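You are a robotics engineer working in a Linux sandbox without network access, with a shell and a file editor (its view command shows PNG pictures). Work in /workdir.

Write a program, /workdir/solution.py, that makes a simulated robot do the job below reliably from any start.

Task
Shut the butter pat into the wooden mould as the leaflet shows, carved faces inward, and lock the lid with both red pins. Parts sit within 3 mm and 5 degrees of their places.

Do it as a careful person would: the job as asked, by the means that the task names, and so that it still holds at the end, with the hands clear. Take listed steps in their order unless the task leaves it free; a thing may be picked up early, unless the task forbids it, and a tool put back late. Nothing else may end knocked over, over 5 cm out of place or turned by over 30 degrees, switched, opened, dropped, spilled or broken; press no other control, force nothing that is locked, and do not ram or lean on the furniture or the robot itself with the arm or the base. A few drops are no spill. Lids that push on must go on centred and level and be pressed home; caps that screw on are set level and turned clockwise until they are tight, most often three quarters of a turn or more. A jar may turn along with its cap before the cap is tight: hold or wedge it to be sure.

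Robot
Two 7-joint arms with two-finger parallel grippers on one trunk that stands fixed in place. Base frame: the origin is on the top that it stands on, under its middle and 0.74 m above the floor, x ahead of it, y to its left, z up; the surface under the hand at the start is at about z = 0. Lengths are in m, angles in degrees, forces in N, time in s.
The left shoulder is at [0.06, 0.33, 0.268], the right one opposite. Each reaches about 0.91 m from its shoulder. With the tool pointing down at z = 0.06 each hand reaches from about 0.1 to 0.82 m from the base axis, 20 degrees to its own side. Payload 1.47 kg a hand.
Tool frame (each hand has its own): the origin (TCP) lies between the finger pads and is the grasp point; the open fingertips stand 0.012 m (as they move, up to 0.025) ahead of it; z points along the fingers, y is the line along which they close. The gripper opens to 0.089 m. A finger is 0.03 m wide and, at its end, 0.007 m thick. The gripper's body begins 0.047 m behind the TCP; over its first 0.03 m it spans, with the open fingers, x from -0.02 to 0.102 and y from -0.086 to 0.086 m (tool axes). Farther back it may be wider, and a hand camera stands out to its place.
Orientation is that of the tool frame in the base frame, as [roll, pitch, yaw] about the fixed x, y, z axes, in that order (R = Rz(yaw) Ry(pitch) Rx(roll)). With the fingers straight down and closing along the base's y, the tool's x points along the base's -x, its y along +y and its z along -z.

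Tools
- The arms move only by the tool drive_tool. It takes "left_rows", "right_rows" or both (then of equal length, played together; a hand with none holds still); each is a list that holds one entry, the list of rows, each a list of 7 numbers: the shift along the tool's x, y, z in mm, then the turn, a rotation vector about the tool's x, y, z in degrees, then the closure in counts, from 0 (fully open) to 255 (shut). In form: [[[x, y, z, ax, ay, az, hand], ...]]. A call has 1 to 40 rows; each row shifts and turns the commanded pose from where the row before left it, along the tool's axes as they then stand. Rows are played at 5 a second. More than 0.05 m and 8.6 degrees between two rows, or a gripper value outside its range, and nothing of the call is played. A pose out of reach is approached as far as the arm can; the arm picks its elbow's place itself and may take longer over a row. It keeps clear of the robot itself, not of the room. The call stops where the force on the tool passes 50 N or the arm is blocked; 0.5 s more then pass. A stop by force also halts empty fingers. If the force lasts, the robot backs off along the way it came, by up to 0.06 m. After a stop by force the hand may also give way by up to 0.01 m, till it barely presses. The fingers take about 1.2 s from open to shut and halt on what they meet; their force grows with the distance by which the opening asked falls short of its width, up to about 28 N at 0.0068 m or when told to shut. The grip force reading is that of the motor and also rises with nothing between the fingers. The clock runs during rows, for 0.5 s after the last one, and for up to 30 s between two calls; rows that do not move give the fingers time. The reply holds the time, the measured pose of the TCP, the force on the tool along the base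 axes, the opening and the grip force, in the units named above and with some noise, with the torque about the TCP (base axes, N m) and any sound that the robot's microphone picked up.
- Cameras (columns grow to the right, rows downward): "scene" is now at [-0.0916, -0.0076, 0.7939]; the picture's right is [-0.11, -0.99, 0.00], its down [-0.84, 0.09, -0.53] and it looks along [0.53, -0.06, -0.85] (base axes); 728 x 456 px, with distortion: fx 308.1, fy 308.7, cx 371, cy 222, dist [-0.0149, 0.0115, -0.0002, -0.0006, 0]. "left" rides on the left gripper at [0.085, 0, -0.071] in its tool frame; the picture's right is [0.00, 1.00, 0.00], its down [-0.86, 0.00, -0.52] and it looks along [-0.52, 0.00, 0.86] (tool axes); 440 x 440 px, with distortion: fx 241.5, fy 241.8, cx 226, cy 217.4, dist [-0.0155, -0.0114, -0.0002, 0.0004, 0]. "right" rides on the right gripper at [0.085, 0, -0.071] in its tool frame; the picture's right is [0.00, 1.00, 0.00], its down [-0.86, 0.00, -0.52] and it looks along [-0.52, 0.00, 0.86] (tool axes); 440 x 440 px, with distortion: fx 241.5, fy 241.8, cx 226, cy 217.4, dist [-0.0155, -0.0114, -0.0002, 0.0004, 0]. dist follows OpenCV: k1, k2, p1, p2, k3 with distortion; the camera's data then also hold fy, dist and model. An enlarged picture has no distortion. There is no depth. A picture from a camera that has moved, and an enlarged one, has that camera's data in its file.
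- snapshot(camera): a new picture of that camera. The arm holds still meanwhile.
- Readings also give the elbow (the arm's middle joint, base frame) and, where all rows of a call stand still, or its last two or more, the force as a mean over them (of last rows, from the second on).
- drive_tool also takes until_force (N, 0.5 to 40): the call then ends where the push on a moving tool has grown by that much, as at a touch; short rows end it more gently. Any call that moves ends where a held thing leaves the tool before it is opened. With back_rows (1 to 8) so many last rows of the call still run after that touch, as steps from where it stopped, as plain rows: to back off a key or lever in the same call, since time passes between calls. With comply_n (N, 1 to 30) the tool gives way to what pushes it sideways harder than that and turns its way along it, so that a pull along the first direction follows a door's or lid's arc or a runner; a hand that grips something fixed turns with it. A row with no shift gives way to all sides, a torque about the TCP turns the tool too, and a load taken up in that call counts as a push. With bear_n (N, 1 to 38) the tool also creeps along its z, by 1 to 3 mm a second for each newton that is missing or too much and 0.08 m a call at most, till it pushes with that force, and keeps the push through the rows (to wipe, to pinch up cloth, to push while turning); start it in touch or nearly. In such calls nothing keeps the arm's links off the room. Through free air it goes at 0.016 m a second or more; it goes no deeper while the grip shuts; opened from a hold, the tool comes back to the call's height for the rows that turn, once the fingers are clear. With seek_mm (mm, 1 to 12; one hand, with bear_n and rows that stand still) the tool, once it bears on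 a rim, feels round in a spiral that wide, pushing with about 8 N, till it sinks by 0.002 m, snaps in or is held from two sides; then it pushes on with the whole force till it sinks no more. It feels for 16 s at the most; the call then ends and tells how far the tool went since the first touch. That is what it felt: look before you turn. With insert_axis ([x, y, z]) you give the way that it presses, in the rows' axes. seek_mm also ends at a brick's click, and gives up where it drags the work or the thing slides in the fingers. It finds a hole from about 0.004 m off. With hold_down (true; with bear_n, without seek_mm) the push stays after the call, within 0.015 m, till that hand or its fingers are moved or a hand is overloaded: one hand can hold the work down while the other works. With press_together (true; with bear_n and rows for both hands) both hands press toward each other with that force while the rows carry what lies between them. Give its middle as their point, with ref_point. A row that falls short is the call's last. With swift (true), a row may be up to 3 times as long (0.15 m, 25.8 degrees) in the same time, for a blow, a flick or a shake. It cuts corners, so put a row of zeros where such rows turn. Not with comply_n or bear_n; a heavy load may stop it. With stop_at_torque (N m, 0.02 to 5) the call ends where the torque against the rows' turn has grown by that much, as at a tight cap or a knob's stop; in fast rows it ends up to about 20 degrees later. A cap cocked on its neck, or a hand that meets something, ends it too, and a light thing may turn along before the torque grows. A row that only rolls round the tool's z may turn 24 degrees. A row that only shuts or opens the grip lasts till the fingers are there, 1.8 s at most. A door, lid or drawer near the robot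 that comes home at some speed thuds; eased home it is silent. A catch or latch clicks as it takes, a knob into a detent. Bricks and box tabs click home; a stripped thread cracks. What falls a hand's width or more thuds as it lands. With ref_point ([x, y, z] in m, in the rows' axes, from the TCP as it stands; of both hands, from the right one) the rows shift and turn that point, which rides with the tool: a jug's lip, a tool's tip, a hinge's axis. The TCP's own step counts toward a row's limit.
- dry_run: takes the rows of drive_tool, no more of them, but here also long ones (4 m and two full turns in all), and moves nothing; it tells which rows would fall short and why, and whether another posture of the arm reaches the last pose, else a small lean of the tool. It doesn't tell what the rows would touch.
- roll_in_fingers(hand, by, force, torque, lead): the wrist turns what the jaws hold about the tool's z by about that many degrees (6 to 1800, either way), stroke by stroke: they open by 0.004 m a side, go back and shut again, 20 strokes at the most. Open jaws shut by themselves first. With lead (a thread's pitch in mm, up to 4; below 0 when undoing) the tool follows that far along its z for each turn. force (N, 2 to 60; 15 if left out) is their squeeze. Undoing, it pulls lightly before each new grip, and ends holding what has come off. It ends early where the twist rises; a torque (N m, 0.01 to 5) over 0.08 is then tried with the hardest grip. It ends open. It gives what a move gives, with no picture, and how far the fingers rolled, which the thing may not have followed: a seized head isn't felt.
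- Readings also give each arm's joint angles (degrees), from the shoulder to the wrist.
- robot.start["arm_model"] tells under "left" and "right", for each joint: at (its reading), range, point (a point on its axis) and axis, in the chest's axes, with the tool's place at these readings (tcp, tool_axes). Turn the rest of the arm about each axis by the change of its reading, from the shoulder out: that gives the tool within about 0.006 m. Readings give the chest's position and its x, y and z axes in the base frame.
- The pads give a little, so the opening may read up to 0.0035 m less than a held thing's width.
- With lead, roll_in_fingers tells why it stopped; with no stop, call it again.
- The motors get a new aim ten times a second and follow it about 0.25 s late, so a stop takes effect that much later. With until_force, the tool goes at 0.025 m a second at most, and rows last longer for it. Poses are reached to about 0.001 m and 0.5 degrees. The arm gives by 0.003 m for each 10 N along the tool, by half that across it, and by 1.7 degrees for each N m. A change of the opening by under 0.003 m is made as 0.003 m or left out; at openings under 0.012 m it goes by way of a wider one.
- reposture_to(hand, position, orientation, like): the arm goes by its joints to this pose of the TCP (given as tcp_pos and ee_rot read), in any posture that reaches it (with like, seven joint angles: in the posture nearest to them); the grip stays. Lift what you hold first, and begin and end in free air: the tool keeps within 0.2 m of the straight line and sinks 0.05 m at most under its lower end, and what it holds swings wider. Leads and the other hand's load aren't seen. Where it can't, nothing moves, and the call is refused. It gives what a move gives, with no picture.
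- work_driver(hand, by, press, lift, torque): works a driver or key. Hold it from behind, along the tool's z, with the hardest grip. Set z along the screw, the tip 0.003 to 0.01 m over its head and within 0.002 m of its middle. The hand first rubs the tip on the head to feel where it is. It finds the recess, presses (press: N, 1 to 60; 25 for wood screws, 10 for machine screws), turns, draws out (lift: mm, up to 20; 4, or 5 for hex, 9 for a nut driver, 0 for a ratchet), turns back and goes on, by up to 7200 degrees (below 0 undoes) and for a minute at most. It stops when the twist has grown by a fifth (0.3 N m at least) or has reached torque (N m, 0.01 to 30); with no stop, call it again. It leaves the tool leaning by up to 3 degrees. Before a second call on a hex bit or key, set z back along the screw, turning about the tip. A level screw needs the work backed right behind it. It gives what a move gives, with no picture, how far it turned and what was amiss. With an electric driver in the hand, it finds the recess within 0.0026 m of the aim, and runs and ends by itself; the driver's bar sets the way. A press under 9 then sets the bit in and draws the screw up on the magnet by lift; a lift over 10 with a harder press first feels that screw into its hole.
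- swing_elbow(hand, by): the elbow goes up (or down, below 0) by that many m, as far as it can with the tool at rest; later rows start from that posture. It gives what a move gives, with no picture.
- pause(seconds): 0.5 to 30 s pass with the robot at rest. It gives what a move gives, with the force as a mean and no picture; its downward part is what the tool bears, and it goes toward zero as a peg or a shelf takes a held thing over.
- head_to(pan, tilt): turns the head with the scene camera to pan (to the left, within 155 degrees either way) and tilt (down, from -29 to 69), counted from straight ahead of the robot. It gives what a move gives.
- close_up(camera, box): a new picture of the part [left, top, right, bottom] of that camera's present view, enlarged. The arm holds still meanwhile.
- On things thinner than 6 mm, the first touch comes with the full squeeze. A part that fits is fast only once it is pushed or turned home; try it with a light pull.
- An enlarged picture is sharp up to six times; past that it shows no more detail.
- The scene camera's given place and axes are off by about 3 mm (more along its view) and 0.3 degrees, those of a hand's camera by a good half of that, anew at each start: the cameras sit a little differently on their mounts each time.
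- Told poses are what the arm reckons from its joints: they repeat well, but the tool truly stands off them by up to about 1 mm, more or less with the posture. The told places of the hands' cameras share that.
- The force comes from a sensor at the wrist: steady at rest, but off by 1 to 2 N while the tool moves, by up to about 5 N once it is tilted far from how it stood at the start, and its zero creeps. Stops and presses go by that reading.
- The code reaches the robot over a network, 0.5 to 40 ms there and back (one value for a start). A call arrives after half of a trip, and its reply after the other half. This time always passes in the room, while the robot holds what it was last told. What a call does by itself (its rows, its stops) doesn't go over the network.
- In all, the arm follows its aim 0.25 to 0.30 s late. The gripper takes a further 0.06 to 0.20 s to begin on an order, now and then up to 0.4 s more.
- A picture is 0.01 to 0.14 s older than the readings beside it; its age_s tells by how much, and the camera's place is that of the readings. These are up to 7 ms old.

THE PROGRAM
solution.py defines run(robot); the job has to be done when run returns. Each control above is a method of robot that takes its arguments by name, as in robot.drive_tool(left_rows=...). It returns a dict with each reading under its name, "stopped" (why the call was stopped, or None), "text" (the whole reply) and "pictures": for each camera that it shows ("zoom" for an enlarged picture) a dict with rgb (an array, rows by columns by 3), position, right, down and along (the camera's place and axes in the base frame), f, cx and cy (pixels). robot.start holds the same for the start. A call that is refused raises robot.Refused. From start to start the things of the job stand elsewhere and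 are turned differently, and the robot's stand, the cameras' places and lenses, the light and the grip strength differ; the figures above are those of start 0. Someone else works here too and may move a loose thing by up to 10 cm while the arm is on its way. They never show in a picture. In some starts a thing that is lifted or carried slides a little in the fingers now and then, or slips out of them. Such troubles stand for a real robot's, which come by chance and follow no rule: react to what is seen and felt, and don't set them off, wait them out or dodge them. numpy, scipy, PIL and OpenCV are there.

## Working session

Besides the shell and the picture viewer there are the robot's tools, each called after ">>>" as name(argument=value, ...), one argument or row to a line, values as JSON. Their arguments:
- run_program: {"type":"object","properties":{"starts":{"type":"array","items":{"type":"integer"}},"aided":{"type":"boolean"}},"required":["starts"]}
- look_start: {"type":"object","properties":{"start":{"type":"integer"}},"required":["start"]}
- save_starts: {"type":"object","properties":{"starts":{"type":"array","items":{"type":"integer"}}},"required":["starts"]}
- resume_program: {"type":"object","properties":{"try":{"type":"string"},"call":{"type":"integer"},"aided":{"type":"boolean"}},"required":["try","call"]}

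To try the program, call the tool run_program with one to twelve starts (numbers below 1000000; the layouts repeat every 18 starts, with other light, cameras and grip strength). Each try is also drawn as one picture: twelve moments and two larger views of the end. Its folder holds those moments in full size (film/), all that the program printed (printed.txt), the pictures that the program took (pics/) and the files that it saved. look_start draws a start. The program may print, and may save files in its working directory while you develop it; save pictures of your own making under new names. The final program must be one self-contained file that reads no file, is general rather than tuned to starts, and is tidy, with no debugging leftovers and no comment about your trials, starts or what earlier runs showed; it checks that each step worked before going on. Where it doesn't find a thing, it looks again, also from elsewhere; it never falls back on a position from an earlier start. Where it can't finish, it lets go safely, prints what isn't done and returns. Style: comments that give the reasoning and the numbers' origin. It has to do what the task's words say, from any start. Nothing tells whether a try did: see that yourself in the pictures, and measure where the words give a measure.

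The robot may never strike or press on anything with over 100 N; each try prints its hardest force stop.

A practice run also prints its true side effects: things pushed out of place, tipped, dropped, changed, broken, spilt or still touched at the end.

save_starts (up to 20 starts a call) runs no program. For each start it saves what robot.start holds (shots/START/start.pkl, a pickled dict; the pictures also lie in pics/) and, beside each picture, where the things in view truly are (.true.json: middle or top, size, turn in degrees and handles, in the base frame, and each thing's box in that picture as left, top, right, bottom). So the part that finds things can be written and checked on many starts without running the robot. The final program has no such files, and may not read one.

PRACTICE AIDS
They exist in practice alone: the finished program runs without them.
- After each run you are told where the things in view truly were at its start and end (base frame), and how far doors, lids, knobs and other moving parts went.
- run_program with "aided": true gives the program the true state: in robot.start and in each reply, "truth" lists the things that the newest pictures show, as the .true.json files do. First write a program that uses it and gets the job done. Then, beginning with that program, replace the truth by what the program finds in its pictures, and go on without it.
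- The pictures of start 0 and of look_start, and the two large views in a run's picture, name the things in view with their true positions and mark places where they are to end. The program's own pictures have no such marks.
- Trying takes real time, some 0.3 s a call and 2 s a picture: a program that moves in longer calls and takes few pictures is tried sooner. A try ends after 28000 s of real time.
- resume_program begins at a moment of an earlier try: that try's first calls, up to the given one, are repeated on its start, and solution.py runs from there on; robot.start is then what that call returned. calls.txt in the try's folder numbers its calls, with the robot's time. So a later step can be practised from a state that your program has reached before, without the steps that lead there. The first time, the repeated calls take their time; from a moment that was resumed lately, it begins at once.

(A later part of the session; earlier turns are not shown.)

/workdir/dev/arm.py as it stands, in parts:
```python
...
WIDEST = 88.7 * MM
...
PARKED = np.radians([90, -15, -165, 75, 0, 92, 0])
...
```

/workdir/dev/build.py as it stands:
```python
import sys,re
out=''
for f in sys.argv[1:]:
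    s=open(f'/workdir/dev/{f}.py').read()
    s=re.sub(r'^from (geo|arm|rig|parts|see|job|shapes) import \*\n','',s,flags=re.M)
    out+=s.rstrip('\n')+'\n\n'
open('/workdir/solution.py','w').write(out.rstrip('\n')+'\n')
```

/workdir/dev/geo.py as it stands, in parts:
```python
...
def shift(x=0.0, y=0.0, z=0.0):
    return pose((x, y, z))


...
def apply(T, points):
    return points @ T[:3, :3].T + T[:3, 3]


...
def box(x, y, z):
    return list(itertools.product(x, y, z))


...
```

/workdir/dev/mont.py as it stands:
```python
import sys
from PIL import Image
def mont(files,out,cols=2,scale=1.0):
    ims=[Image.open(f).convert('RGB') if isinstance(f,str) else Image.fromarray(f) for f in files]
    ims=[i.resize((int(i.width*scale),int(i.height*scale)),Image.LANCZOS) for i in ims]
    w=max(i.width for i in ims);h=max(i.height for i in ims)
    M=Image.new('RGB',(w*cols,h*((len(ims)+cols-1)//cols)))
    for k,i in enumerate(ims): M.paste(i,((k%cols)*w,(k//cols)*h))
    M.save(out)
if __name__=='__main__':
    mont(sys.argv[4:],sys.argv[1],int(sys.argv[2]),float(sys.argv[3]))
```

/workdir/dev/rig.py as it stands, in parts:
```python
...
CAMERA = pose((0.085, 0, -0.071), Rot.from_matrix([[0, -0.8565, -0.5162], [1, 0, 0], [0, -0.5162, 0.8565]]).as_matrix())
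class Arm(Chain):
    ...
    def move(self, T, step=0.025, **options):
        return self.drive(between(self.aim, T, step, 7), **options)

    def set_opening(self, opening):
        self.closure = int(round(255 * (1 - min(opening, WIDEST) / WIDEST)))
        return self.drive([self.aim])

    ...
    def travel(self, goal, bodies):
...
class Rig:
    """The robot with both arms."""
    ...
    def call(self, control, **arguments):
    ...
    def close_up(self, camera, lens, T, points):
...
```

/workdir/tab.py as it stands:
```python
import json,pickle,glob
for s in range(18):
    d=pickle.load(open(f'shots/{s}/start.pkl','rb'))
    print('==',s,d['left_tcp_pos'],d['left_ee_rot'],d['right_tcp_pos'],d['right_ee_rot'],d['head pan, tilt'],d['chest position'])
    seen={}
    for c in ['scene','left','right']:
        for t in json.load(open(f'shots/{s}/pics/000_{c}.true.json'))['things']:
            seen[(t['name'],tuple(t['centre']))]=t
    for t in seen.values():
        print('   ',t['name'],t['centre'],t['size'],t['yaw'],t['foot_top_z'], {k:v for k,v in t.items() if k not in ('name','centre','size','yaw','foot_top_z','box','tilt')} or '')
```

```bash
cd /workdir && python3 tab.py | head -80; cat shots/1/pics/000_scene.true.json | head -60
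```

```text
== 0 [0.384, 0.0771, 0.3506] [-180.0, 0.0, -180.0] [0.4144, -0.2066, 0.3026] [180.0, 0.1, 179.9] [-6.4, 58.0] [0.0, 0.0001, 0.268]
    butter mould base [0.451, -0.088, 0.058] [0.2, 0.132, 0.115] 64.0 [0.0, 0.115] 
    tall carved side [0.163, 0.06, 0.044] [0.12, 0.01, 0.068] 6.0 [0.01, 0.078] 
    low carved side [0.169, 0.001, 0.04] [0.12, 0.01, 0.06] 6.0 [0.01, 0.07] 
    tall carved side [0.175, -0.059, 0.044] [0.12, 0.01, 0.068] 6.0 [0.01, 0.078] 
    low carved side [0.181, -0.119, 0.04] [0.12, 0.01, 0.06] 6.0 [0.01, 0.07] 
    butter pat [0.741, -0.209, 0.023] [0.056, 0.056, 0.046] 172.0 [0.0, 0.046] 
    mould lid [0.704, 0.033, 0.035] [0.2, 0.092, 0.05] -161.0 [0.01, 0.06] 
    locking pin [0.76, -0.09, 0.027] [0.01, 0.07, 0.01] 0.0 [0.022, 0.032] 
    locking pin [0.825, -0.09, 0.027] [0.01, 0.07, 0.01] 0.0 [0.022, 0.032] 
    slotted rack [0.172, -0.029, 0.011] [0.18, 0.26, 0.022] 6.0 [0.0, 0.022] 
== 1 [0.379, 0.266, 0.3002] [-180.0, 0.0, 180.0] [0.4545, -0.0877, 0.2513] [180.0, 0.0, 179.9] [1.2, 61.2] [-0.0002, -0.0001, 0.2679]
    butter mould base [0.255, 0.103, 0.058] [0.2, 0.132, 0.115] 31.0 [0.0, 0.115] 
    tall carved side [0.361, 0.339, 0.044] [0.12, 0.01, 0.068] -101.0 [0.01, 0.078] 
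    low carved side [0.302, 0.35, 0.04] [0.12, 0.01, 0.06] -101.0 [0.01, 0.07] 
    tall carved side [0.243, 0.362, 0.044] [0.12, 0.01, 0.068] -101.0 [0.01, 0.078] 
    low carved side [0.185, 0.374, 0.04] [0.12, 0.01, 0.06] -101.0 [0.01, 0.07] 
    butter pat [0.181, -0.175, 0.033] [0.056, 0.056, 0.046] 62.0 [0.01, 0.056] 
    mould lid [0.322, -0.288, 0.035] [0.2, 0.092, 0.05] 81.0 [0.01, 0.06] 
    locking pin [0.197, -0.251, 0.027] [0.01, 0.07, 0.01] -88.0 [0.022, 0.032] 
    locking pin [0.199, -0.316, 0.027] [0.01, 0.07, 0.01] -88.0 [0.022, 0.032] 
    butter mould leaflet [0.552, -0.258, 0.133] [0.42, 0.193, 0.265] -91.0 [0.0, 0.265] 
    slotted rack [0.273, 0.356, 0.011] [0.18, 0.26, 0.022] -101.0 [0.0, 0.022] 
    butter board [0.261, -0.229, 0.013] [0.24, 0.26, 0.026] -88.0 [0.0, 0.026] 
== 2 [0.3515, 0.301, 0.3265] [180.0, 0.0, 180.0] [0.4608, -0.0329, 0.2669] [180.0, -0.2, 179.8] [2.4, 62.8] [0.0, 0.0003, 0.2681]
    butter mould base [0.245, 0.144, 0.058] [0.2, 0.132, 0.115] 6.0 [0.0, 0.115] 
    tall carved side [0.411, 0.366, 0.044] [0.12, 0.01, 0.068] -102.0 [0.01, 0.078] 
    low carved side [0.353, 0.378, 0.04] [0.12, 0.01, 0.06] -102.0 [0.01, 0.07] 
    tall carved side [0.294, 0.391, 0.044] [0.12, 0.01, 0.068] -102.0 [0.01, 0.078] 
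    low carved side [0.235, 0.403, 0.04] [0.12, 0.01, 0.06] -102.0 [0.01, 0.07] 
    butter pat [0.188, -0.134, 0.033] [0.056, 0.056, 0.046] -70.0 [0.01, 0.056] 
    mould lid [0.358, -0.283, 0.035] [0.2, 0.092, 0.05] -107.0 [0.01, 0.06] 
    locking pin [0.229, -0.192, 0.027] [0.01, 0.07, 0.01] -90.0 [0.022, 0.032] 
    locking pin [0.229, -0.257, 0.027] [0.01, 0.07, 0.01] -90.0 [0.022, 0.032] 
    butter mould leaflet [0.572, -0.184, 0.133] [0.42, 0.193, 0.265] -91.0 [0.0, 0.265] 
    slotted rack [0.323, 0.385, 0.011] [0.18, 0.26, 0.022] -102.0 [0.0, 0.022] 
    butter board [0.294, -0.171, 0.013] [0.24, 0.26, 0.026] -90.0 [0.0, 0.026] 
== 3 [0.4231, 0.3461, 0.2453] [-179.9, 0.0, 180.0] [0.3874, -0.0558, 0.3122] [-180.0, 0.0, -180.0] [11.2, 63.0] [0.0001, 0.0002, 0.2681]
    butter mould base [0.284, 0.156, 0.058] [0.2, 0.132, 0.115] -174.0 [0.0, 0.115] 
    tall carved side [0.41, 0.401, 0.044] [0.12, 0.01, 0.068] -106.0 [0.01, 0.078] 
    low carved side [0.352, 0.418, 0.04] [0.12, 0.01, 0.06] -106.0 [0.01, 0.07] 
    tall carved side [0.294, 0.435, 0.044] [0.12, 0.01, 0.068] -106.0 [0.01, 0.078] 
    low carved side [0.237, 0.452, 0.04] [0.12, 0.01, 0.06] -106.0 [0.01, 0.07] 
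    butter pat [0.184, -0.123, 0.03] [0.056, 0.056, 0.046] 154.0 [-0.001, 0.06] 
    mould lid [0.388, -0.282, 0.035] [0.2, 0.092, 0.05] 67.0 [0.01, 0.06] 
    locking pin [0.238, -0.235, 0.027] [0.01, 0.07, 0.01] -105.0 [0.022, 0.032] 
    locking pin [0.222, -0.298, 0.027] [0.01, 0.07, 0.01] -105.0 [0.022, 0.032] 
    slotted rack [0.323, 0.427, 0.011] [0.18, 0.26, 0.022] -106.0 [0.0, 0.022] 
    butter board [0.306, -0.232, 0.013] [0.24, 0.26, 0.026] -105.0 [0.0, 0.026] 
    butter mould leaflet [0.613, -0.278, 0.133] [0.42, 0.193, 0.265] -85.0 [0.0, 0.265] 
== 4 [0.371, 0.1267, 0.3377] [-180.0, -0.1, -180.0] [0.4187, -0.2924, 0.2735] [-180.0, 0.0, -180.0] [-10.3, 58.2] [-0.0, -0.0001, 0.268]
    butter mould base [0.476, -0.148, 0.058] [0.2, 0.132, 0.115] 129.0 [0.0, 0.115] 
    tall carved side [0.173, 0.06, 0.044] [0.12, 0.01, 0.068] -5.0 [0.01, 0.078] 
    low carved side [0.168, 0.0, 0.04] [0.12, 0.01, 0.06] -5.0 [0.01, 0.07] 
    tall carved side [0.162, -0.06, 0.044] [0.12, 0.01, 0.068] -5.0 [0.01, 0.078] 
    low carved side [0.157, -0.12, 0.04] [0.12, 0.01, 0.06] -5.0 [0.01, 0.07] 
    butter pat [0.739, -0.207, 0.023] [0.056, 0.056, 0.046] -39.0 [0.0, 0.046] 
    mould lid [0.719, 0.071, 0.035] [0.2, 0.092, 0.05] 172.0 [0.01, 0.06] 
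    locking pin [0.76, -0.09, 0.027] [0.01, 0.07, 0.01] 0.0 [0.022, 0.032] 
    locking pin [0.825, -0.09, 0.027] [0.01, 0.07, 0.01] 0.0 [0.022, 0.032] 
    slotted rack [0.165, -0.03, 0.011] [0.18, 0.26, 0.022] -5.0 [0.0, 0.022] 
== 5 [0.4294, 0.3178, 0.2895] [-179.8, 0.1, -179.9] [0.3897, -0.0389, 0.3252] [-180.0, 0.1, 179.9] [6.5, 63.2] [0.0001, -0.0, 0.268]
    butter mould base [0.196, 0.143, 0.058] [0.2, 0.132, 0.115] -67.0 [0.0, 0.115] 
    tall carved side [0.414, 0.416, 0.044] [0.12, 0.01, 0.068] -77.0 [0.01, 0.078] 
    low carved side [0.356, 0.403, 0.04] [0.12, 0.01, 0.06] -77.0 [0.01, 0.07] 
    tall carved side [0.297, 0.389, 0.044] [0.12, 0.01, 0.068] -77.0 [0.01, 0.078] 
    low carved side [0.239, 0.376, 0.04] [0.12, 0.01, 0.06] -77.0 [0.01, 0.07] 
    butter pat [0.195, -0.111, 0.033] [0.056, 0.056, 0.046] -100.0 [0.01, 0.056] 
    mould lid [0.36, -0.294, 0.035] [0.2, 0.092, 0.05] -88.0 [0.01, 0.06] 
    locking pin [0.236, -0.209, 0.027] [0.01, 0.07, 0.01] -85.0 [0.022, 0.032] 
    locking pin [0.241, -0.274, 0.027] [0.01, 0.07, 0.01] -85.0 [0.022, 0.032] 
    slotted rack [0.327, 0.396, 0.011] [0.18, 0.26, 0.022] -77.0 [0.0, 0.022] 
    butter mould leaflet [0.607, -0.15, 0.133] [0.42, 0.193, 0.265] -87.0 [0.0, 0.265] 
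    butter board [0.299, -0.184, 0.013] [0.24, 0.26, 0.026] -85.0 [0.0, 0.026] 
== 6 [0.4293, 0.1726, 0.2586] [180.0, -0.1, -180.0] [0.4215, -0.1911, 0.3058] [179.9, 0.0, 179.9] [-12.0, 59.3] [0.0, 0.0001, 0.268]
    butter mould base [0.471, -0.037, 0.058] [0.2, 0.132, 0.115] 106.0 [0.0, 0.115] 
    tall carved side [0.159, 0.063, 0.044] [0.12, 0.01, 0.068] 7.0 [0.01, 0.078] 
    low carved side [0.166, 0.004, 0.04] [0.12, 0.01, 0.06] 7.0 [0.01, 0.07] 
    tall carved side [0.173, -0.056, 0.044] [0.12, 0.01, 0.068] 7.0 [0.01, 0.078] 
    low carved side [0.18, -0.116, 0.04] [0.12, 0.01, 0.06] 7.0 [0.01, 0.07] 
{"time_s": 0.0, "things": [{"name": "butter mould base", "centre": [0.255, 0.103, 0.058], "size": [0.2, 0.132, 0.115], "yaw": 31.0, "tilt": 0, "foot_top_z": [0.0, 0.115], "box": [304, 204, 374, 284]}, {"name": "tall carved side", "centre": [0.361, 0.339, 0.044], "size": [0.12, 0.01, 0.068], "yaw": -101.0, "tilt": 0, "foot_top_z": [0.01, 0.078], "box": [241, 197, 285, 218]}, {"name": "low carved side", "centre": [0.302, 0.35, 0.04], "size": [0.12, 0.01, 0.06], "yaw": -101.0, "tilt": 0, "foot_top_z": [0.01, 0.07], "box": [233, 215, 279, 234]}, {"name": "tall carved side", "centre": [0.243, 0.362, 0.044], "size": [0.12, 0.01, 0.068], "yaw": -101.0, "tilt": 0, "foot_top_z": [0.01, 0.078], "box": [222, 231, 271, 252]}, {"name": "low carved side", "centre": [0.185, 0.374, 0.04], "size": [0.12, 0.01, 0.06], "yaw": -101.0, "tilt": 0, "foot_top_z": [0.01, 0.07], "box": [215, 252, 263, 271]}, {"name": "butter pat", "centre": [0.181, -0.175, 0.033], "size": [0.056, 0.056, 0.046], "yaw": 62.0, "tilt": 0, "foot_top_z": [0.01, 0.056], "box": [423, 254, 447, 279]}, {"name": "mould lid", "centre": [0.322, -0.288, 0.035], "size": [0.2, 0.092, 0.05], "yaw": 81.0, "tilt": 0, "foot_top_z":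 [0.01, 0.06], "box": [433, 209, 501, 240]}, {"name": "locking pin", "centre": [0.197, -0.251, 0.027], "size": [0.01, 0.07, 0.01], "yaw": -88.0, "tilt": 0, "foot_top_z": [0.022, 0.032], "box": [456, 250, 464, 274]}, {"name": "locking pin", "centre": [0.199, -0.316, 0.027], "size": [0.01, 0.07, 0.01], "yaw": -88.0, "tilt": 0, "foot_top_z": [0.022, 0.032], "box": [479, 250, 487, 274]}, {"name": "butter mould leaflet", "centre": [0.552, -0.258, 0.133], "size": [0.42, 0.193, 0.265], "yaw": -91.0, "tilt": 0, "foot_top_z": [0.0, 0.265], "box": [387, 92, 538, 194]}, {"name": "slotted rack", "centre": [0.273, 0.356, 0.011], "size": [0.18, 0.26, 0.022], "yaw": -101.0, "tilt": 0, "foot_top_z": [0.0, 0.022], "box": [219, 199, 298, 285]}, {"name": "butter board", "centre": [0.261, -0.229, 0.013], "size": [0.24, 0.26, 0.026], "yaw": -88.0, "tilt": 0, "foot_top_z": [0.0, 0.026], "box": [406, 207, 496, 288]}]}Traceback (most recent call last):
  File "/workdir/tab.py", line 10, in <module>
    print('   ',t['name'],t['centre'],t['size'],t['yaw'],t['foot_top_z'], {k:v for k,v in t.items() if k not in ('name','centre','size','yaw','foot_top_z','box','tilt')} or '')
    ~~~~~^^^^^^^^^^^^^^^^^^^^^^^^^^^^^^^^^^^^^^^^^^^^^^^^^^^^^^^^^^^^^^^^^^^^^^^^^^^^^^^^^^^^^^^^^^^^^^^^^^^^^^^^^^^^^^^^^^^^^^^^^^^^^^^^^^^^^^^^^^^^^^^^^^^^^^^^^^^^^^^^^^^^^^^
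BrokenPipeError: [Errno 32] Broken pipe
```

View /workdir/start0/pics/000_scene.png

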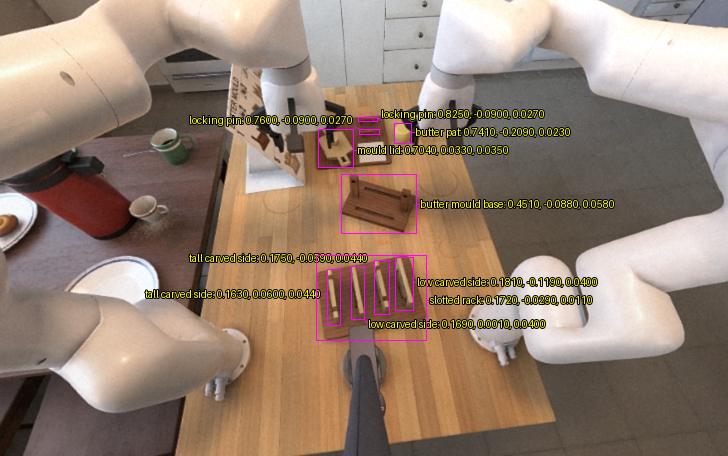

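```bash
cd /workdir && P=runs/005_start19/pics && python3 dev/mont.py pics/a.png 4 1 $P/021_zoom.png $P/026_zoom.png $P/041_zoom.png $P/046_zoom.png $P/052_zoom.png $P/056_zoom.png $P/068_zoom.png $P/075_zoom.png $P/080_zoom.png $P/085_zoom.png $P/097_zoom.png $P/107_zoom.png && python3 dev/mont.py pics/b.png 2 1 $P/011_scene.png $P/012_zoom.png $P/013_zoom.png $P/014_zoom.png
```

```text
(no output)
```

View /workdir/pics/a.png

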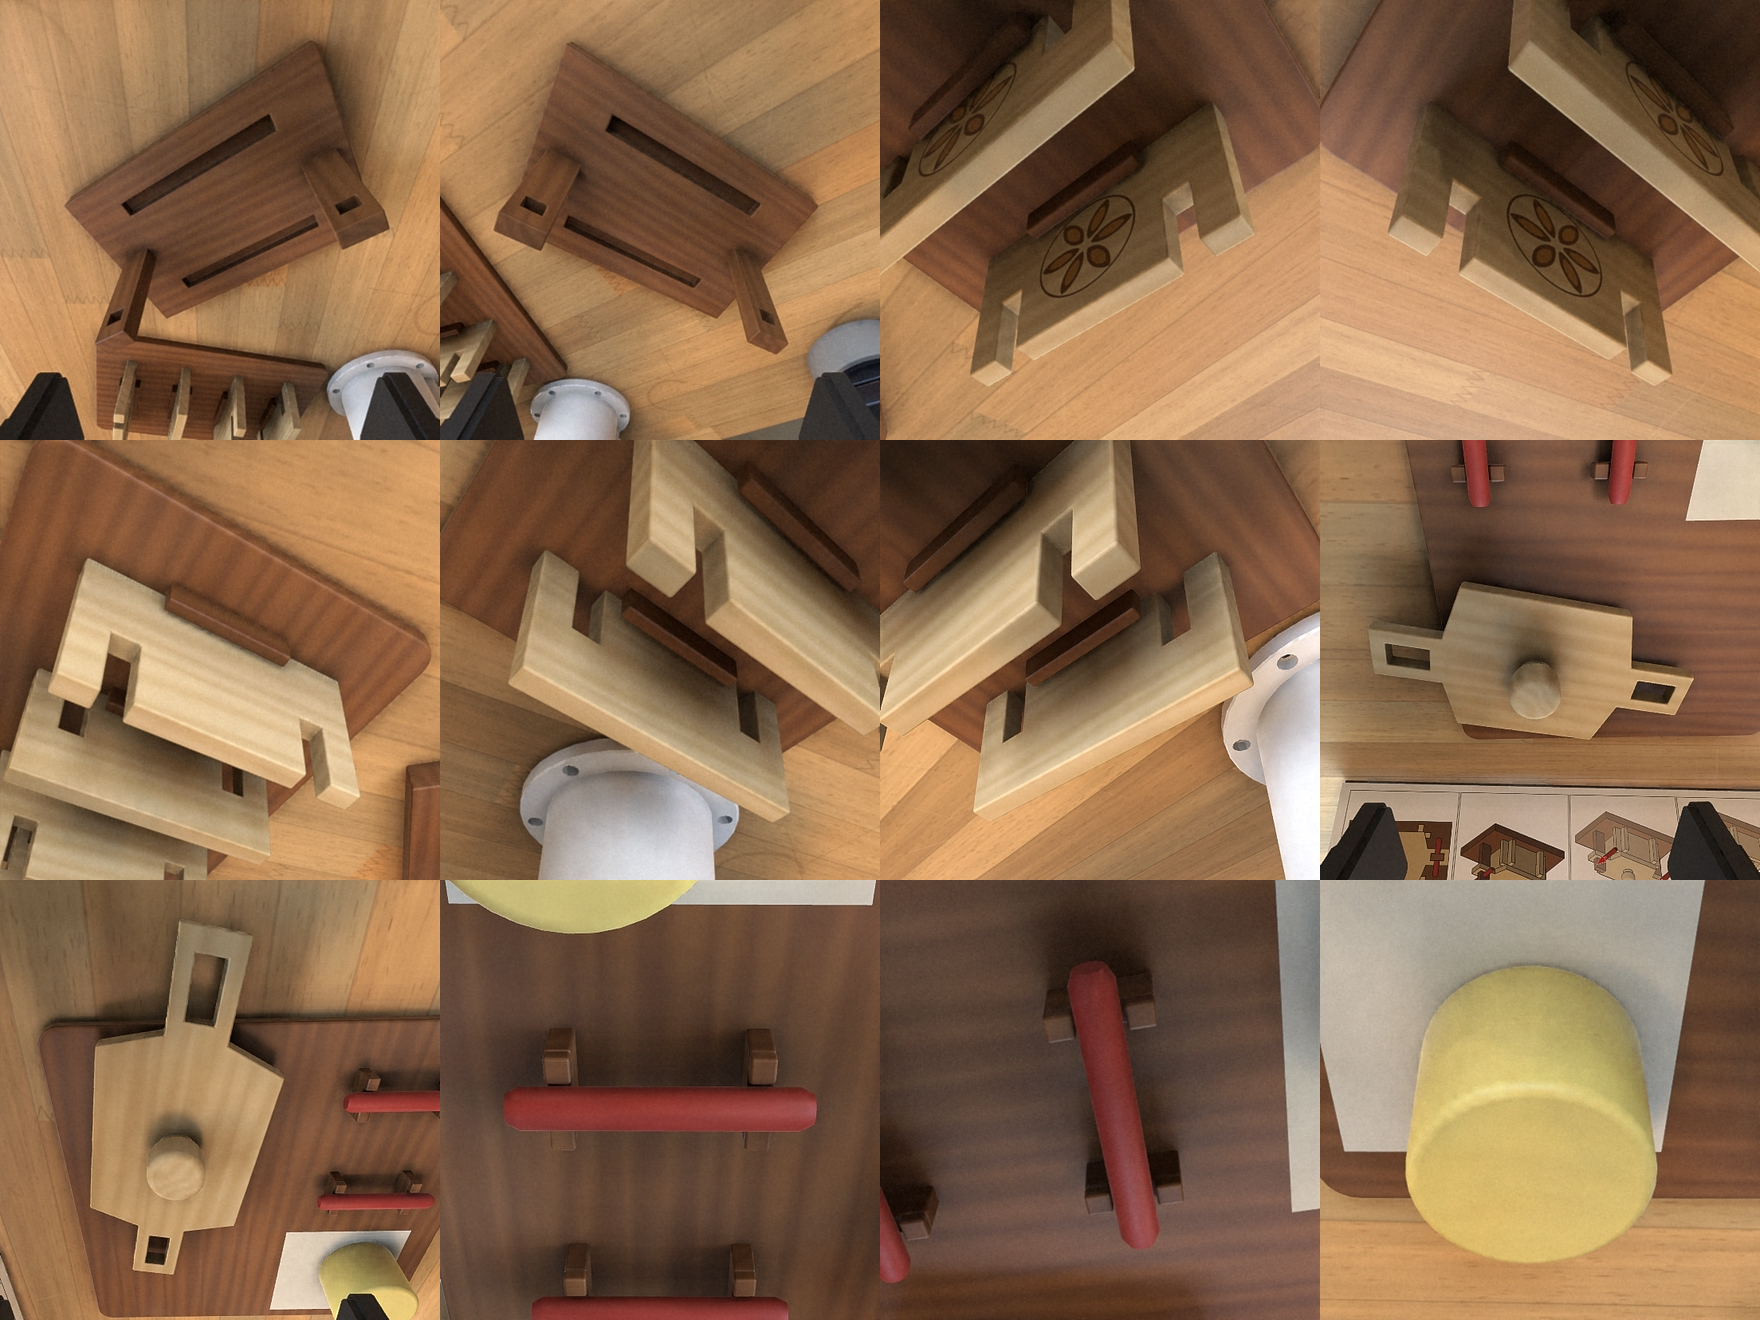

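View /workdir/pics/b.png

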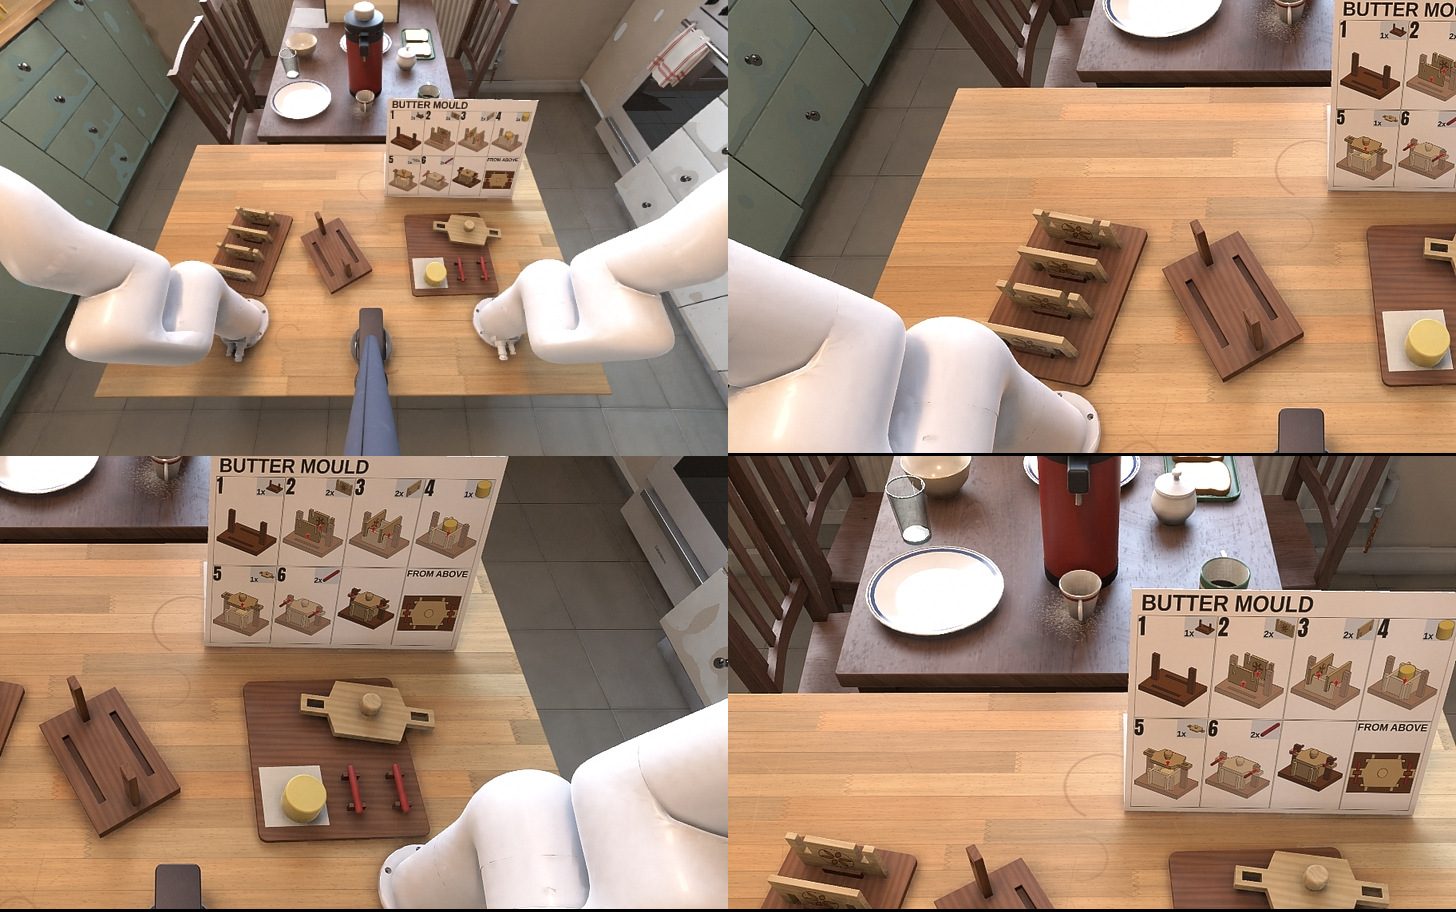

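```bash
cd /workdir && cat > dev/x2.py <<'EOF'
from rig import *
import time,pickle
def run(robot):
    rig=Rig(robot);L,R=rig.arms;t0=time.time();log=[]
    things={}
    def learn(r):
        tr=r.get('truth') or []
        for t in (tr['things'] if isinstance(tr,dict) else tr): things[(t['name'],tuple(t['centre']))]=t
    learn(robot.start)
    for a in rig.arms:
        a.move(shift(z=max(0,.37-a.T[2,3]))@a.T)
    for op in (WIDEST,.03,0):
        for a in rig.arms:
            a.set_opening(op)
            h=a.opening/2+.016
            pic=rig.close_up(a.name,robot.start['pictures'][a.name],a.T@CAMERA,apply(a.T,np.array(box((-.018,.018),(-h,h),(-.015,.027)))))
            log.append(('finger',pic,a.T,a.name,a.opening))
    for a in rig.arms:
        a.set_opening(WIDEST)
        a.travel(PARKED,[])
    r=rig.call('head_to',pan=0,tilt=60)
    r=rig.call('snapshot',camera='scene');learn(r);log.append(('scene',r['pictures']['scene'],None,None,None))
    for u in (95,360):
      for v in (50,185):
        r=rig.call('close_up',camera='scene',box=[u,v,u+291,v+182]);learn(r);log.append(('tile',r['pictures']['zoom'],None,None,None))
    print(time.time()-t0,rig.call('pause',seconds=.5)['clock'])
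    pickle.dump((log,list(things.values())),open('log.pkl','wb'))
EOF
python3 dev/build.py geo arm rig x2
```

```text
(no output)
```

>>> run_program(
  starts=[36,37,38,39,40,41,42,43,44,45,46,47],
  aided=true,
)

```text
start 36: the program ran to its end; ended at 26 s after 27 calls; force stops 0; side effects: none; picture: runs/006_start36/film.png
truly, at the start (base frame, m): butter mould base middle [0.451, -0.088, 0.058], turned 64.0 degrees; tall carved side middle [0.163, 0.06, 0.044], turned 6.0 degrees; low carved side middle [0.169, 0.001, 0.04], turned 6.0 degrees; tall carved side middle [0.175, -0.059, 0.044], turned 6.0 degrees; low carved side middle [0.181, -0.119, 0.04], turned 6.0 degrees; butter pat middle [0.741, -0.209, 0.023], turned 172.0 degrees; mould lid middle [0.704, 0.033, 0.035], turned -161.0 degrees; locking pin middle [0.76, -0.09, 0.027], turned 0.0 degrees; locking pin middle [0.825, -0.09, 0.027], turned 0.0 degrees; butter mould leaflet middle [0.761, 0.249, 0.133], turned 4.0 degrees; slotted rack middle [0.172, -0.029, 0.011], turned 6.0 degrees; butter board middle [0.74, -0.025, 0.013], turned 0.0 degrees
truly, at the end (base frame, m): butter mould base middle [0.451, -0.088, 0.058], turned 64.0 degrees; tall carved side middle [0.163, 0.06, 0.044], turned 6.0 degrees; low carved side middle [0.169, 0.001, 0.04], turned 6.0 degrees; tall carved side middle [0.175, -0.059, 0.044], turned 6.0 degrees; low carved side middle [0.181, -0.119, 0.04], turned 6.0 degrees; butter pat middle [0.741, -0.209, 0.023], turned 172.0 degrees; mould lid middle [0.704, 0.033, 0.035], turned -161.0 degrees; locking pin middle [0.76, -0.09, 0.027], turned 0.0 degrees; locking pin middle [0.825, -0.09, 0.027], turned 0.0 degrees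; thermos pump button middle [0.48, 0.71, 0.304], slid to -0.0 (shut 0.0, open 0.026); pump thermos lid middle [0.48, 0.709, 0.275], turned to 0.0 degrees (shut 0.0, open 100.0); pump thermos middle [0.48, 0.709, 0.135], turned 0.0 degrees; dinner plate middle [0.22, 0.63, 0.021], turned -90.0 degrees
truly, parts that move: pump thermos lid turns from 0 (shut) to 100 (open) degrees: 0 at the start, 0 to 0 on the way, 0 at the end; thermos pump button slides from 0 (shut) to 26 (open) mm: -0 at the start, -0 to -0 on the way, -0 at the end
78.49240136146545 25.8

start 37: the program ran to its end; ended at 26 s after 28 calls; force stops 0; side effects: none; picture: runs/006_start37/film.png
truly, at the start (base frame, m): butter mould base middle [0.255, 0.103, 0.058], turned 31.0 degrees; tall carved side middle [0.361, 0.339, 0.044], turned -101.0 degrees; low carved side middle [0.302, 0.35, 0.04], turned -101.0 degrees; tall carved side middle [0.243, 0.362, 0.044], turned -101.0 degrees; low carved side middle [0.185, 0.374, 0.04], turned -101.0 degrees; butter pat middle [0.181, -0.175, 0.033], turned 62.0 degrees; mould lid middle [0.322, -0.288, 0.035], turned 81.0 degrees; locking pin middle [0.197, -0.251, 0.027], turned -88.0 degrees; locking pin middle [0.199, -0.316, 0.027], turned -88.0 degrees; butter mould leaflet middle [0.552, -0.258, 0.133], turned -91.0 degrees; slotted rack middle [0.273, 0.356, 0.011], turned -101.0 degrees; butter board middle [0.261, -0.229, 0.013], turned -88.0 degrees
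truly, at the end (base frame, m): butter mould base middle [0.255, 0.103, 0.058], turned 31.0 degrees; tall carved side middle [0.361, 0.339, 0.044], turned -101.0 degrees; low carved side middle [0.302, 0.35, 0.04], turned -101.0 degrees; tall carved side middle [0.243, 0.362, 0.044], turned -101.0 degrees; low carved side middle [0.185, 0.374, 0.04], turned -101.0 degrees; butter pat middle [0.181, -0.175, 0.033], turned 62.0 degrees; mould lid middle [0.322, -0.288, 0.035], turned 81.0 degrees; locking pin middle [0.197, -0.251, 0.027], turned -88.0 degrees; locking pin middle [0.199, -0.316, 0.027], turned -88.0 degrees
73.35133647918701 25.9

start 38: the program ran to its end; ended at 28 s after 28 calls; force stops 0; side effects: none; picture: runs/006_start38/film.png
truly, at the start (base frame, m): butter mould base middle [0.245, 0.145, 0.058], turned 6.0 degrees; tall carved side middle [0.411, 0.367, 0.044], turned -102.0 degrees; low carved side middle [0.353, 0.379, 0.04], turned -102.0 degrees; tall carved side middle [0.294, 0.391, 0.044], turned -102.0 degrees; low carved side middle [0.235, 0.403, 0.04], turned -102.0 degrees; butter pat middle [0.188, -0.134, 0.033], turned -70.0 degrees; mould lid middle [0.358, -0.283, 0.035], turned -107.0 degrees; locking pin middle [0.229, -0.192, 0.027], turned -90.0 degrees; locking pin middle [0.229, -0.257, 0.027], turned -90.0 degrees; slotted rack middle [0.323, 0.385, 0.011], turned -102.0 degrees; butter mould leaflet middle [0.572, -0.183, 0.133], turned -91.0 degrees; butter board middle [0.294, -0.171, 0.013], turned -90.0 degrees
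truly, at the end (base frame, m): butter mould base middle [0.245, 0.145, 0.058], turned 6.0 degrees; tall carved side middle [0.411, 0.367, 0.044], turned -102.0 degrees; low carved side middle [0.353, 0.379, 0.04], turned -102.0 degrees; tall carved side middle [0.294, 0.391, 0.044], turned -102.0 degrees; low carved side middle [0.235, 0.403, 0.04], turned -102.0 degrees; butter pat middle [0.188, -0.134, 0.033], turned -70.0 degrees; mould lid middle [0.358, -0.283, 0.035], turned -107.0 degrees; locking pin middle [0.229, -0.192, 0.027], turned -90.0 degrees; locking pin middle [0.229, -0.257, 0.027], turned -90.0 degrees
90.61871361732483 28.0

start 39: the program ran to its end; ended at 25 s after 26 calls; force stops 0; side effects: none; picture: runs/006_start39/film.png
truly, at the start (base frame, m): butter mould base middle [0.284, 0.156, 0.058], turned -174.0 degrees; tall carved side middle [0.41, 0.401, 0.044], turned -106.0 degrees; low carved side middle [0.352, 0.418, 0.04], turned -106.0 degrees; tall carved side middle [0.294, 0.435, 0.044], turned -106.0 degrees; butter pat middle [0.184, -0.123, 0.03], turned 154.0 degrees; mould lid middle [0.388, -0.282, 0.035], turned 67.0 degrees; locking pin middle [0.238, -0.235, 0.027], turned -105.0 degrees; locking pin middle [0.222, -0.298, 0.027], turned -105.0 degrees; slotted rack middle [0.323, 0.427, 0.011], turned -106.0 degrees; butter mould leaflet middle [0.613, -0.278, 0.133], turned -85.0 degrees; butter board middle [0.306, -0.232, 0.013], turned -105.0 degrees
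truly, at the end (base frame, m): butter mould base middle [0.284, 0.156, 0.058], turned -174.0 degrees; tall carved side middle [0.41, 0.401, 0.044], turned -106.0 degrees; low carved side middle [0.352, 0.418, 0.04], turned -106.0 degrees; tall carved side middle [0.294, 0.435, 0.044], turned -106.0 degrees; low carved side middle [0.237, 0.452, 0.04], turned -106.0 degrees; butter pat middle [0.184, -0.123, 0.03], turned 154.0 degrees; mould lid middle [0.388, -0.282, 0.035], turned 67.0 degrees; locking pin middle [0.238, -0.235, 0.027], turned -105.0 degrees; locking pin middle [0.222, -0.298, 0.027], turned -105.0 degrees
73.60608625411987 25.3

start 40: the program ran to its end; ended at 27 s after 28 calls; force stops 0; side effects: none; picture: runs/006_start40/film.png
truly, at the start (base frame, m): butter mould base middle [0.476, -0.148, 0.058], turned 129.0 degrees; tall carved side middle [0.173, 0.06, 0.044], turned -5.0 degrees; low carved side middle [0.168, 0.0, 0.04], turned -5.0 degrees; tall carved side middle [0.162, -0.06, 0.044], turned -5.0 degrees; low carved side middle [0.157, -0.12, 0.04], turned -5.0 degrees; butter pat middle [0.739, -0.207, 0.023], turned -39.0 degrees; mould lid middle [0.719, 0.071, 0.035], turned 172.0 degrees; locking pin middle [0.76, -0.09, 0.027], turned 0.0 degrees; locking pin middle [0.825, -0.09, 0.027], turned 0.0 degrees; butter board middle [0.74, -0.025, 0.013], turned 0.0 degrees; butter mould leaflet middle [0.821, 0.272, 0.133], turned -6.0 degrees; slotted rack middle [0.165, -0.03, 0.011], turned -5.0 degrees
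truly, at the end (base frame, m): butter mould base middle [0.476, -0.148, 0.058], turned 129.0 degrees; tall carved side middle [0.173, 0.06, 0.044], turned -5.0 degrees; low carved side middle [0.168, 0.0, 0.04], turned -5.0 degrees; tall carved side middle [0.162, -0.06, 0.044], turned -5.0 degrees; low carved side middle [0.157, -0.12, 0.04], turned -5.0 degrees; butter pat middle [0.739, -0.207, 0.023], turned -39.0 degrees; mould lid middle [0.719, 0.071, 0.035], turned 172.0 degrees; locking pin middle [0.76, -0.09, 0.027], turned 0.0 degrees; locking pin middle [0.825, -0.09, 0.027], turned 0.0 degrees; thermos pump button middle [0.48, 0.71, 0.304], slid to -0.0 (shut 0.0, open 0.026); pump thermos lid middle [0.48, 0.709, 0.275], turned to 0.0 degrees (shut 0.0, open 100.0); pump thermos middle [0.48, 0.709, 0.135], turned 0.0 degrees; dinner plate middle [0.22, 0.63, 0.021], turned -90.0 degrees
truly, parts that move: thermos pump button slides from 0 (shut) to 26 (open) mm: -0 at the start, -0 to -0 on the way, -0 at the end; pump thermos lid turns from 0 (shut) to 100 (open) degrees: 0 at the start, 0 to 0 on the way, 0 at the end
86.66945910453796 26.8

start 41: the program ran to its end; ended at 27 s after 27 calls; force stops 0; side effects: none; picture: runs/006_start41/film.png
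truly, at the start (base frame, m): butter mould base middle [0.196, 0.143, 0.058], turned -67.0 degrees; tall carved side middle [0.414, 0.416, 0.044], turned -77.0 degrees; low carved side middle [0.356, 0.403, 0.04], turned -77.0 degrees; tall carved side middle [0.297, 0.389, 0.044], turned -77.0 degrees; low carved side middle [0.239, 0.376, 0.04], turned -77.0 degrees; butter pat middle [0.195, -0.111, 0.033], turned -100.0 degrees; mould lid middle [0.36, -0.294, 0.035], turned -88.0 degrees; locking pin middle [0.236, -0.209, 0.027], turned -85.0 degrees; locking pin middle [0.241, -0.274, 0.027], turned -85.0 degrees; slotted rack middle [0.327, 0.396, 0.011], turned -77.0 degrees; butter mould leaflet middle [0.607, -0.15, 0.133], turned -87.0 degrees; butter board middle [0.299, -0.184, 0.013], turned -85.0 degrees
truly, at the end (base frame, m): butter mould base middle [0.196, 0.143, 0.058], turned -67.0 degrees; tall carved side middle [0.414, 0.416, 0.044], turned -77.0 degrees; low carved side middle [0.356, 0.403, 0.04], turned -77.0 degrees; tall carved side middle [0.297, 0.389, 0.044], turned -77.0 degrees; low carved side middle [0.239, 0.376, 0.04], turned -77.0 degrees; butter pat middle [0.195, -0.111, 0.033], turned -100.0 degrees; mould lid middle [0.36, -0.294, 0.035], turned -88.0 degrees; locking pin middle [0.236, -0.209, 0.027], turned -85.0 degrees; locking pin middle [0.241, -0.274, 0.027], turned -85.0 degrees
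81.46237564086914 27.1

start 42: the program ran to its end; ended at 26 s after 28 calls; force stops 0; side effects: none; picture: runs/006_start42/film.png
truly, at the start (base frame, m): butter mould base middle [0.471, -0.037, 0.058], turned 106.0 degrees; tall carved side middle [0.159, 0.063, 0.044], turned 7.0 degrees; low carved side middle [0.166, 0.004, 0.04], turned 7.0 degrees; tall carved side middle [0.173, -0.056, 0.044], turned 7.0 degrees; low carved side middle [0.18, -0.116, 0.04], turned 7.0 degrees; butter pat middle [0.741, -0.207, 0.029], turned 19.0 degrees; mould lid middle [0.701, 0.043, 0.035], turned -170.0 degrees; locking pin middle [0.783, -0.116, 0.027], turned 5.0 degrees; locking pin middle [0.848, -0.11, 0.027], turned 5.0 degrees; slotted rack middle [0.17, -0.026, 0.011], turned 7.0 degrees
truly, at the end (base frame, m): butter mould base middle [0.471, -0.037, 0.058], turned 106.0 degrees; tall carved side middle [0.159, 0.063, 0.044], turned 7.0 degrees; low carved side middle [0.166, 0.004, 0.04], turned 7.0 degrees; tall carved side middle [0.173, -0.056, 0.044], turned 7.0 degrees; low carved side middle [0.18, -0.116, 0.04], turned 7.0 degrees; butter pat middle [0.741, -0.207, 0.029], turned 19.0 degrees; mould lid middle [0.701, 0.043, 0.035], turned -170.0 degrees; locking pin middle [0.783, -0.116, 0.027], turned 5.0 degrees; locking pin middle [0.848, -0.11, 0.027], turned 5.0 degrees; thermos pump button middle [0.48, 0.71, 0.304], slid to -0.0 (shut 0.0, open 0.026); pump thermos lid middle [0.48, 0.709, 0.275], turned to 0.0 degrees (shut 0.0, open 100.0); pump thermos middle [0.48, 0.709, 0.135], turned 0.0 degrees; dinner plate middle [0.22, 0.63, 0.021], turned -90.0 degrees
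truly, parts that move: pump thermos lid turns from 0 (shut) to 100 (open) degrees: 0 at the start, 0 to 0 on the way, 0 at the end; thermos pump button slides from 0 (shut) to 26 (open) mm: -0 at the start, -0 to -0 on the way, -0 at the end
89.56882333755493 25.7

start 43: the program ran to its end; ended at 27 s after 28 calls; force stops 0; side effects: none; picture: runs/006_start43/film.png
truly, at the start (base frame, m): butter mould base middle [0.332, 0.118, 0.058], turned -17.0 degrees; tall carved side middle [0.415, 0.37, 0.044], turned -90.0 degrees; low carved side middle [0.355, 0.37, 0.04], turned -90.0 degrees; tall carved side middle [0.295, 0.37, 0.044], turned -90.0 degrees; low carved side middle [0.235, 0.37, 0.04], turned -90.0 degrees; butter pat middle [0.181, -0.151, 0.03], turned -125.0 degrees; mould lid middle [0.359, -0.257, 0.035], turned 87.0 degrees; locking pin middle [0.26, -0.21, 0.027], turned -90.0 degrees; locking pin middle [0.26, -0.275, 0.027], turned -90.0 degrees; slotted rack middle [0.325, 0.37, 0.011], turned -90.0 degrees; butter board middle [0.325, -0.19, 0.013], turned -90.0 degrees; butter mould leaflet middle [0.63, -0.26, 0.133], turned -90.0 degrees
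truly, at the end (base frame, m): butter mould base middle [0.332, 0.118, 0.058], turned -17.0 degrees; tall carved side middle [0.415, 0.37, 0.044], turned -90.0 degrees; low carved side middle [0.355, 0.37, 0.04], turned -90.0 degrees; tall carved side middle [0.295, 0.37, 0.044], turned -90.0 degrees; low carved side middle [0.235, 0.37, 0.04], turned -90.0 degrees; butter pat middle [0.181, -0.151, 0.03], turned -125.0 degrees; mould lid middle [0.359, -0.257, 0.035], turned 87.0 degrees; locking pin middle [0.26, -0.21, 0.027], turned -90.0 degrees; locking pin middle [0.26, -0.275, 0.027], turned -90.0 degrees
82.07642769813538 26.8

start 44: the program ran to its end; ended at 26 s after 28 calls; force stops 0; side effects: none; picture: runs/006_start44/film.png
truly, at the start (base frame, m): butter mould base middle [0.418, -0.075, 0.058], turned 106.0 degrees; tall carved side middle [0.168, 0.064, 0.044], turned 1.0 degrees; low carved side middle [0.169, 0.004, 0.04], turned 1.0 degrees; tall carved side middle [0.17, -0.056, 0.044], turned 1.0 degrees; low carved side middle [0.171, -0.116, 0.04], turned 1.0 degrees; butter pat middle [0.689, -0.285, 0.023], turned 91.0 degrees; mould lid middle [0.655, 0.011, 0.035], turned -112.0 degrees; locking pin middle [0.774, -0.093, 0.027], turned 1.0 degrees; locking pin middle [0.839, -0.092, 0.027], turned 1.0 degrees; slotted rack middle [0.17, -0.026, 0.011], turned 1.0 degrees
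truly, at the end (base frame, m): butter mould base middle [0.418, -0.075, 0.058], turned 106.0 degrees; tall carved side middle [0.168, 0.064, 0.044], turned 1.0 degrees; low carved side middle [0.169, 0.004, 0.04], turned 1.0 degrees; tall carved side middle [0.17, -0.056, 0.044], turned 1.0 degrees; low carved side middle [0.171, -0.116, 0.04], turned 1.0 degrees; butter pat middle [0.689, -0.285, 0.023], turned 91.0 degrees; mould lid middle [0.655, 0.011, 0.035], turned -112.0 degrees; locking pin middle [0.774, -0.093, 0.027], turned 1.0 degrees; locking pin middle [0.839, -0.092, 0.027], turned 1.0 degrees; thermos pump button middle [0.48, 0.71, 0.304], slid to -0.0 (shut 0.0, open 0.026); pump thermos lid middle [0.48, 0.709, 0.275], turned to 0.0 degrees (shut 0.0, open 100.0); pump thermos middle [0.48, 0.709, 0.135], turned 0.0 degrees; dinner plate middle [0.22, 0.63, 0.021], turned -90.0 degrees
truly, parts that move: pump thermos lid turns from 0 (shut) to 100 (open) degrees: 0 at the start, 0 to 0 on the way, 0 at the end; thermos pump button slides from 0 (shut) to 26 (open) mm: -0 at the start, -0 to -0 on the way, -0 at the end
80.06353855133057 26.3

start 45: the program ran to its end; ended at 26 s after 27 calls; force stops 0; side effects: none; picture: runs/006_start45/film.png
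truly, at the start (base frame, m): butter mould base middle [0.243, 0.094, 0.058], turned -162.0 degrees; tall carved side middle [0.406, 0.337, 0.044], turned -109.0 degrees; low carved side middle [0.349, 0.356, 0.04], turned -109.0 degrees; tall carved side middle [0.292, 0.375, 0.044], turned -109.0 degrees; low carved side middle [0.236, 0.394, 0.04], turned -109.0 degrees; butter pat middle [0.118, -0.119, 0.023], turned -36.0 degrees; mould lid middle [0.39, -0.301, 0.035], turned -113.0 degrees; locking pin middle [0.26, -0.21, 0.027], turned -90.0 degrees; locking pin middle [0.26, -0.275, 0.027], turned -90.0 degrees; slotted rack middle [0.321, 0.366, 0.011], turned -109.0 degrees; butter board middle [0.325, -0.19, 0.013], turned -90.0 degrees; butter mould leaflet middle [0.603, -0.255, 0.133], turned -85.0 degrees
truly, at the end (base frame, m): butter mould base middle [0.243, 0.094, 0.058], turned -162.0 degrees; tall carved side middle [0.406, 0.337, 0.044], turned -109.0 degrees; low carved side middle [0.349, 0.356, 0.04], turned -109.0 degrees; tall carved side middle [0.292, 0.375, 0.044], turned -109.0 degrees; low carved side middle [0.236, 0.394, 0.04], turned -109.0 degrees; butter pat middle [0.118, -0.119, 0.023], turned -36.0 degrees; mould lid middle [0.39, -0.301, 0.035], turned -113.0 degrees; locking pin middle [0.26, -0.21, 0.027], turned -90.0 degrees; locking pin middle [0.26, -0.275, 0.027], turned -90.0 degrees
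77.68363904953003 25.6

start 46: the program ran to its end; ended at 26 s after 28 calls; force stops 0; side effects: none; picture: runs/006_start46/film.png
truly, at the start (base frame, m): butter mould base middle [0.281, 0.127, 0.058], turned 0.0 degrees; tall carved side middle [0.408, 0.405, 0.044], turned -78.0 degrees; low carved side middle [0.349, 0.392, 0.04], turned -78.0 degrees; tall carved side middle [0.291, 0.379, 0.044], turned -78.0 degrees; low carved side middle [0.232, 0.366, 0.04], turned -78.0 degrees; butter pat middle [0.077, -0.119, 0.023], turned -140.0 degrees; mould lid middle [0.38, -0.261, 0.035], turned -83.0 degrees; locking pin middle [0.26, -0.21, 0.027], turned -90.0 degrees; locking pin middle [0.26, -0.275, 0.027], turned -90.0 degrees; butter board middle [0.325, -0.19, 0.013], turned -90.0 degrees; butter mould leaflet middle [0.573, -0.252, 0.133], turned -91.0 degrees; slotted rack middle [0.32, 0.386, 0.011], turned -78.0 degrees
truly, at the end (base frame, m): butter mould base middle [0.281, 0.127, 0.058], turned 0.0 degrees; tall carved side middle [0.408, 0.405, 0.044], turned -78.0 degrees; low carved side middle [0.349, 0.392, 0.04], turned -78.0 degrees; tall carved side middle [0.291, 0.379, 0.044], turned -78.0 degrees; low carved side middle [0.232, 0.366, 0.04], turned -78.0 degrees; butter pat middle [0.077, -0.119, 0.023], turned -140.0 degrees; mould lid middle [0.38, -0.261, 0.035], turned -83.0 degrees; locking pin middle [0.26, -0.21, 0.027], turned -90.0 degrees; locking pin middle [0.26, -0.275, 0.027], turned -90.0 degrees
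84.75060749053955 26.3

start 47: the program ran to its end; ended at 27 s after 29 calls; force stops 0; side effects: none; picture: runs/006_start47/film.png
truly, at the start (base frame, m): butter mould base middle [0.456, -0.097, 0.058], turned -101.0 degrees; tall carved side middle [0.212, 0.068, 0.044], turned -3.0 degrees; low carved side middle [0.209, 0.008, 0.04], turned -3.0 degrees; tall carved side middle [0.205, -0.052, 0.044], turned -3.0 degrees; low carved side middle [0.202, -0.111, 0.04], turned -3.0 degrees; butter pat middle [0.718, -0.207, 0.023], turned -177.0 degrees; mould lid middle [0.679, 0.079, 0.035], turned 175.0 degrees; locking pin middle [0.76, -0.09, 0.027], turned 0.0 degrees; locking pin middle [0.825, -0.09, 0.027], turned 0.0 degrees; slotted rack middle [0.207, -0.022, 0.011], turned -3.0 degrees
truly, at the end (base frame, m): butter mould base middle [0.456, -0.097, 0.058], turned -101.0 degrees; tall carved side middle [0.212, 0.068, 0.044], turned -3.0 degrees; low carved side middle [0.209, 0.008, 0.04], turned -3.0 degrees; tall carved side middle [0.205, -0.052, 0.044], turned -3.0 degrees; low carved side middle [0.202, -0.111, 0.04], turned -3.0 degrees; butter pat middle [0.718, -0.207, 0.023], turned -177.0 degrees; mould lid middle [0.679, 0.079, 0.035], turned 175.0 degrees; locking pin middle [0.76, -0.09, 0.027], turned 0.0 degrees; locking pin middle [0.825, -0.09, 0.027], turned 0.0 degrees; thermos pump button middle [0.48, 0.71, 0.304], slid to -0.0 (shut 0.0, open 0.026); pump thermos lid middle [0.48, 0.709, 0.275], turned to 0.0 degrees (shut 0.0, open 100.0); pump thermos middle [0.48, 0.709, 0.135], turned 0.0 degrees; dinner plate middle [0.22, 0.63, 0.021], turned -90.0 degrees
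truly, parts that move: thermos pump button slides from 0 (shut) to 26 (open) mm: -0 at the start, -0 to -0 on the way, -0 at the end; pump thermos lid turns from 0 (shut) to 100 (open) degrees: 0 at the start, 0 to 0 on the way, 0 at the end
82.32210183143616 26.9
```

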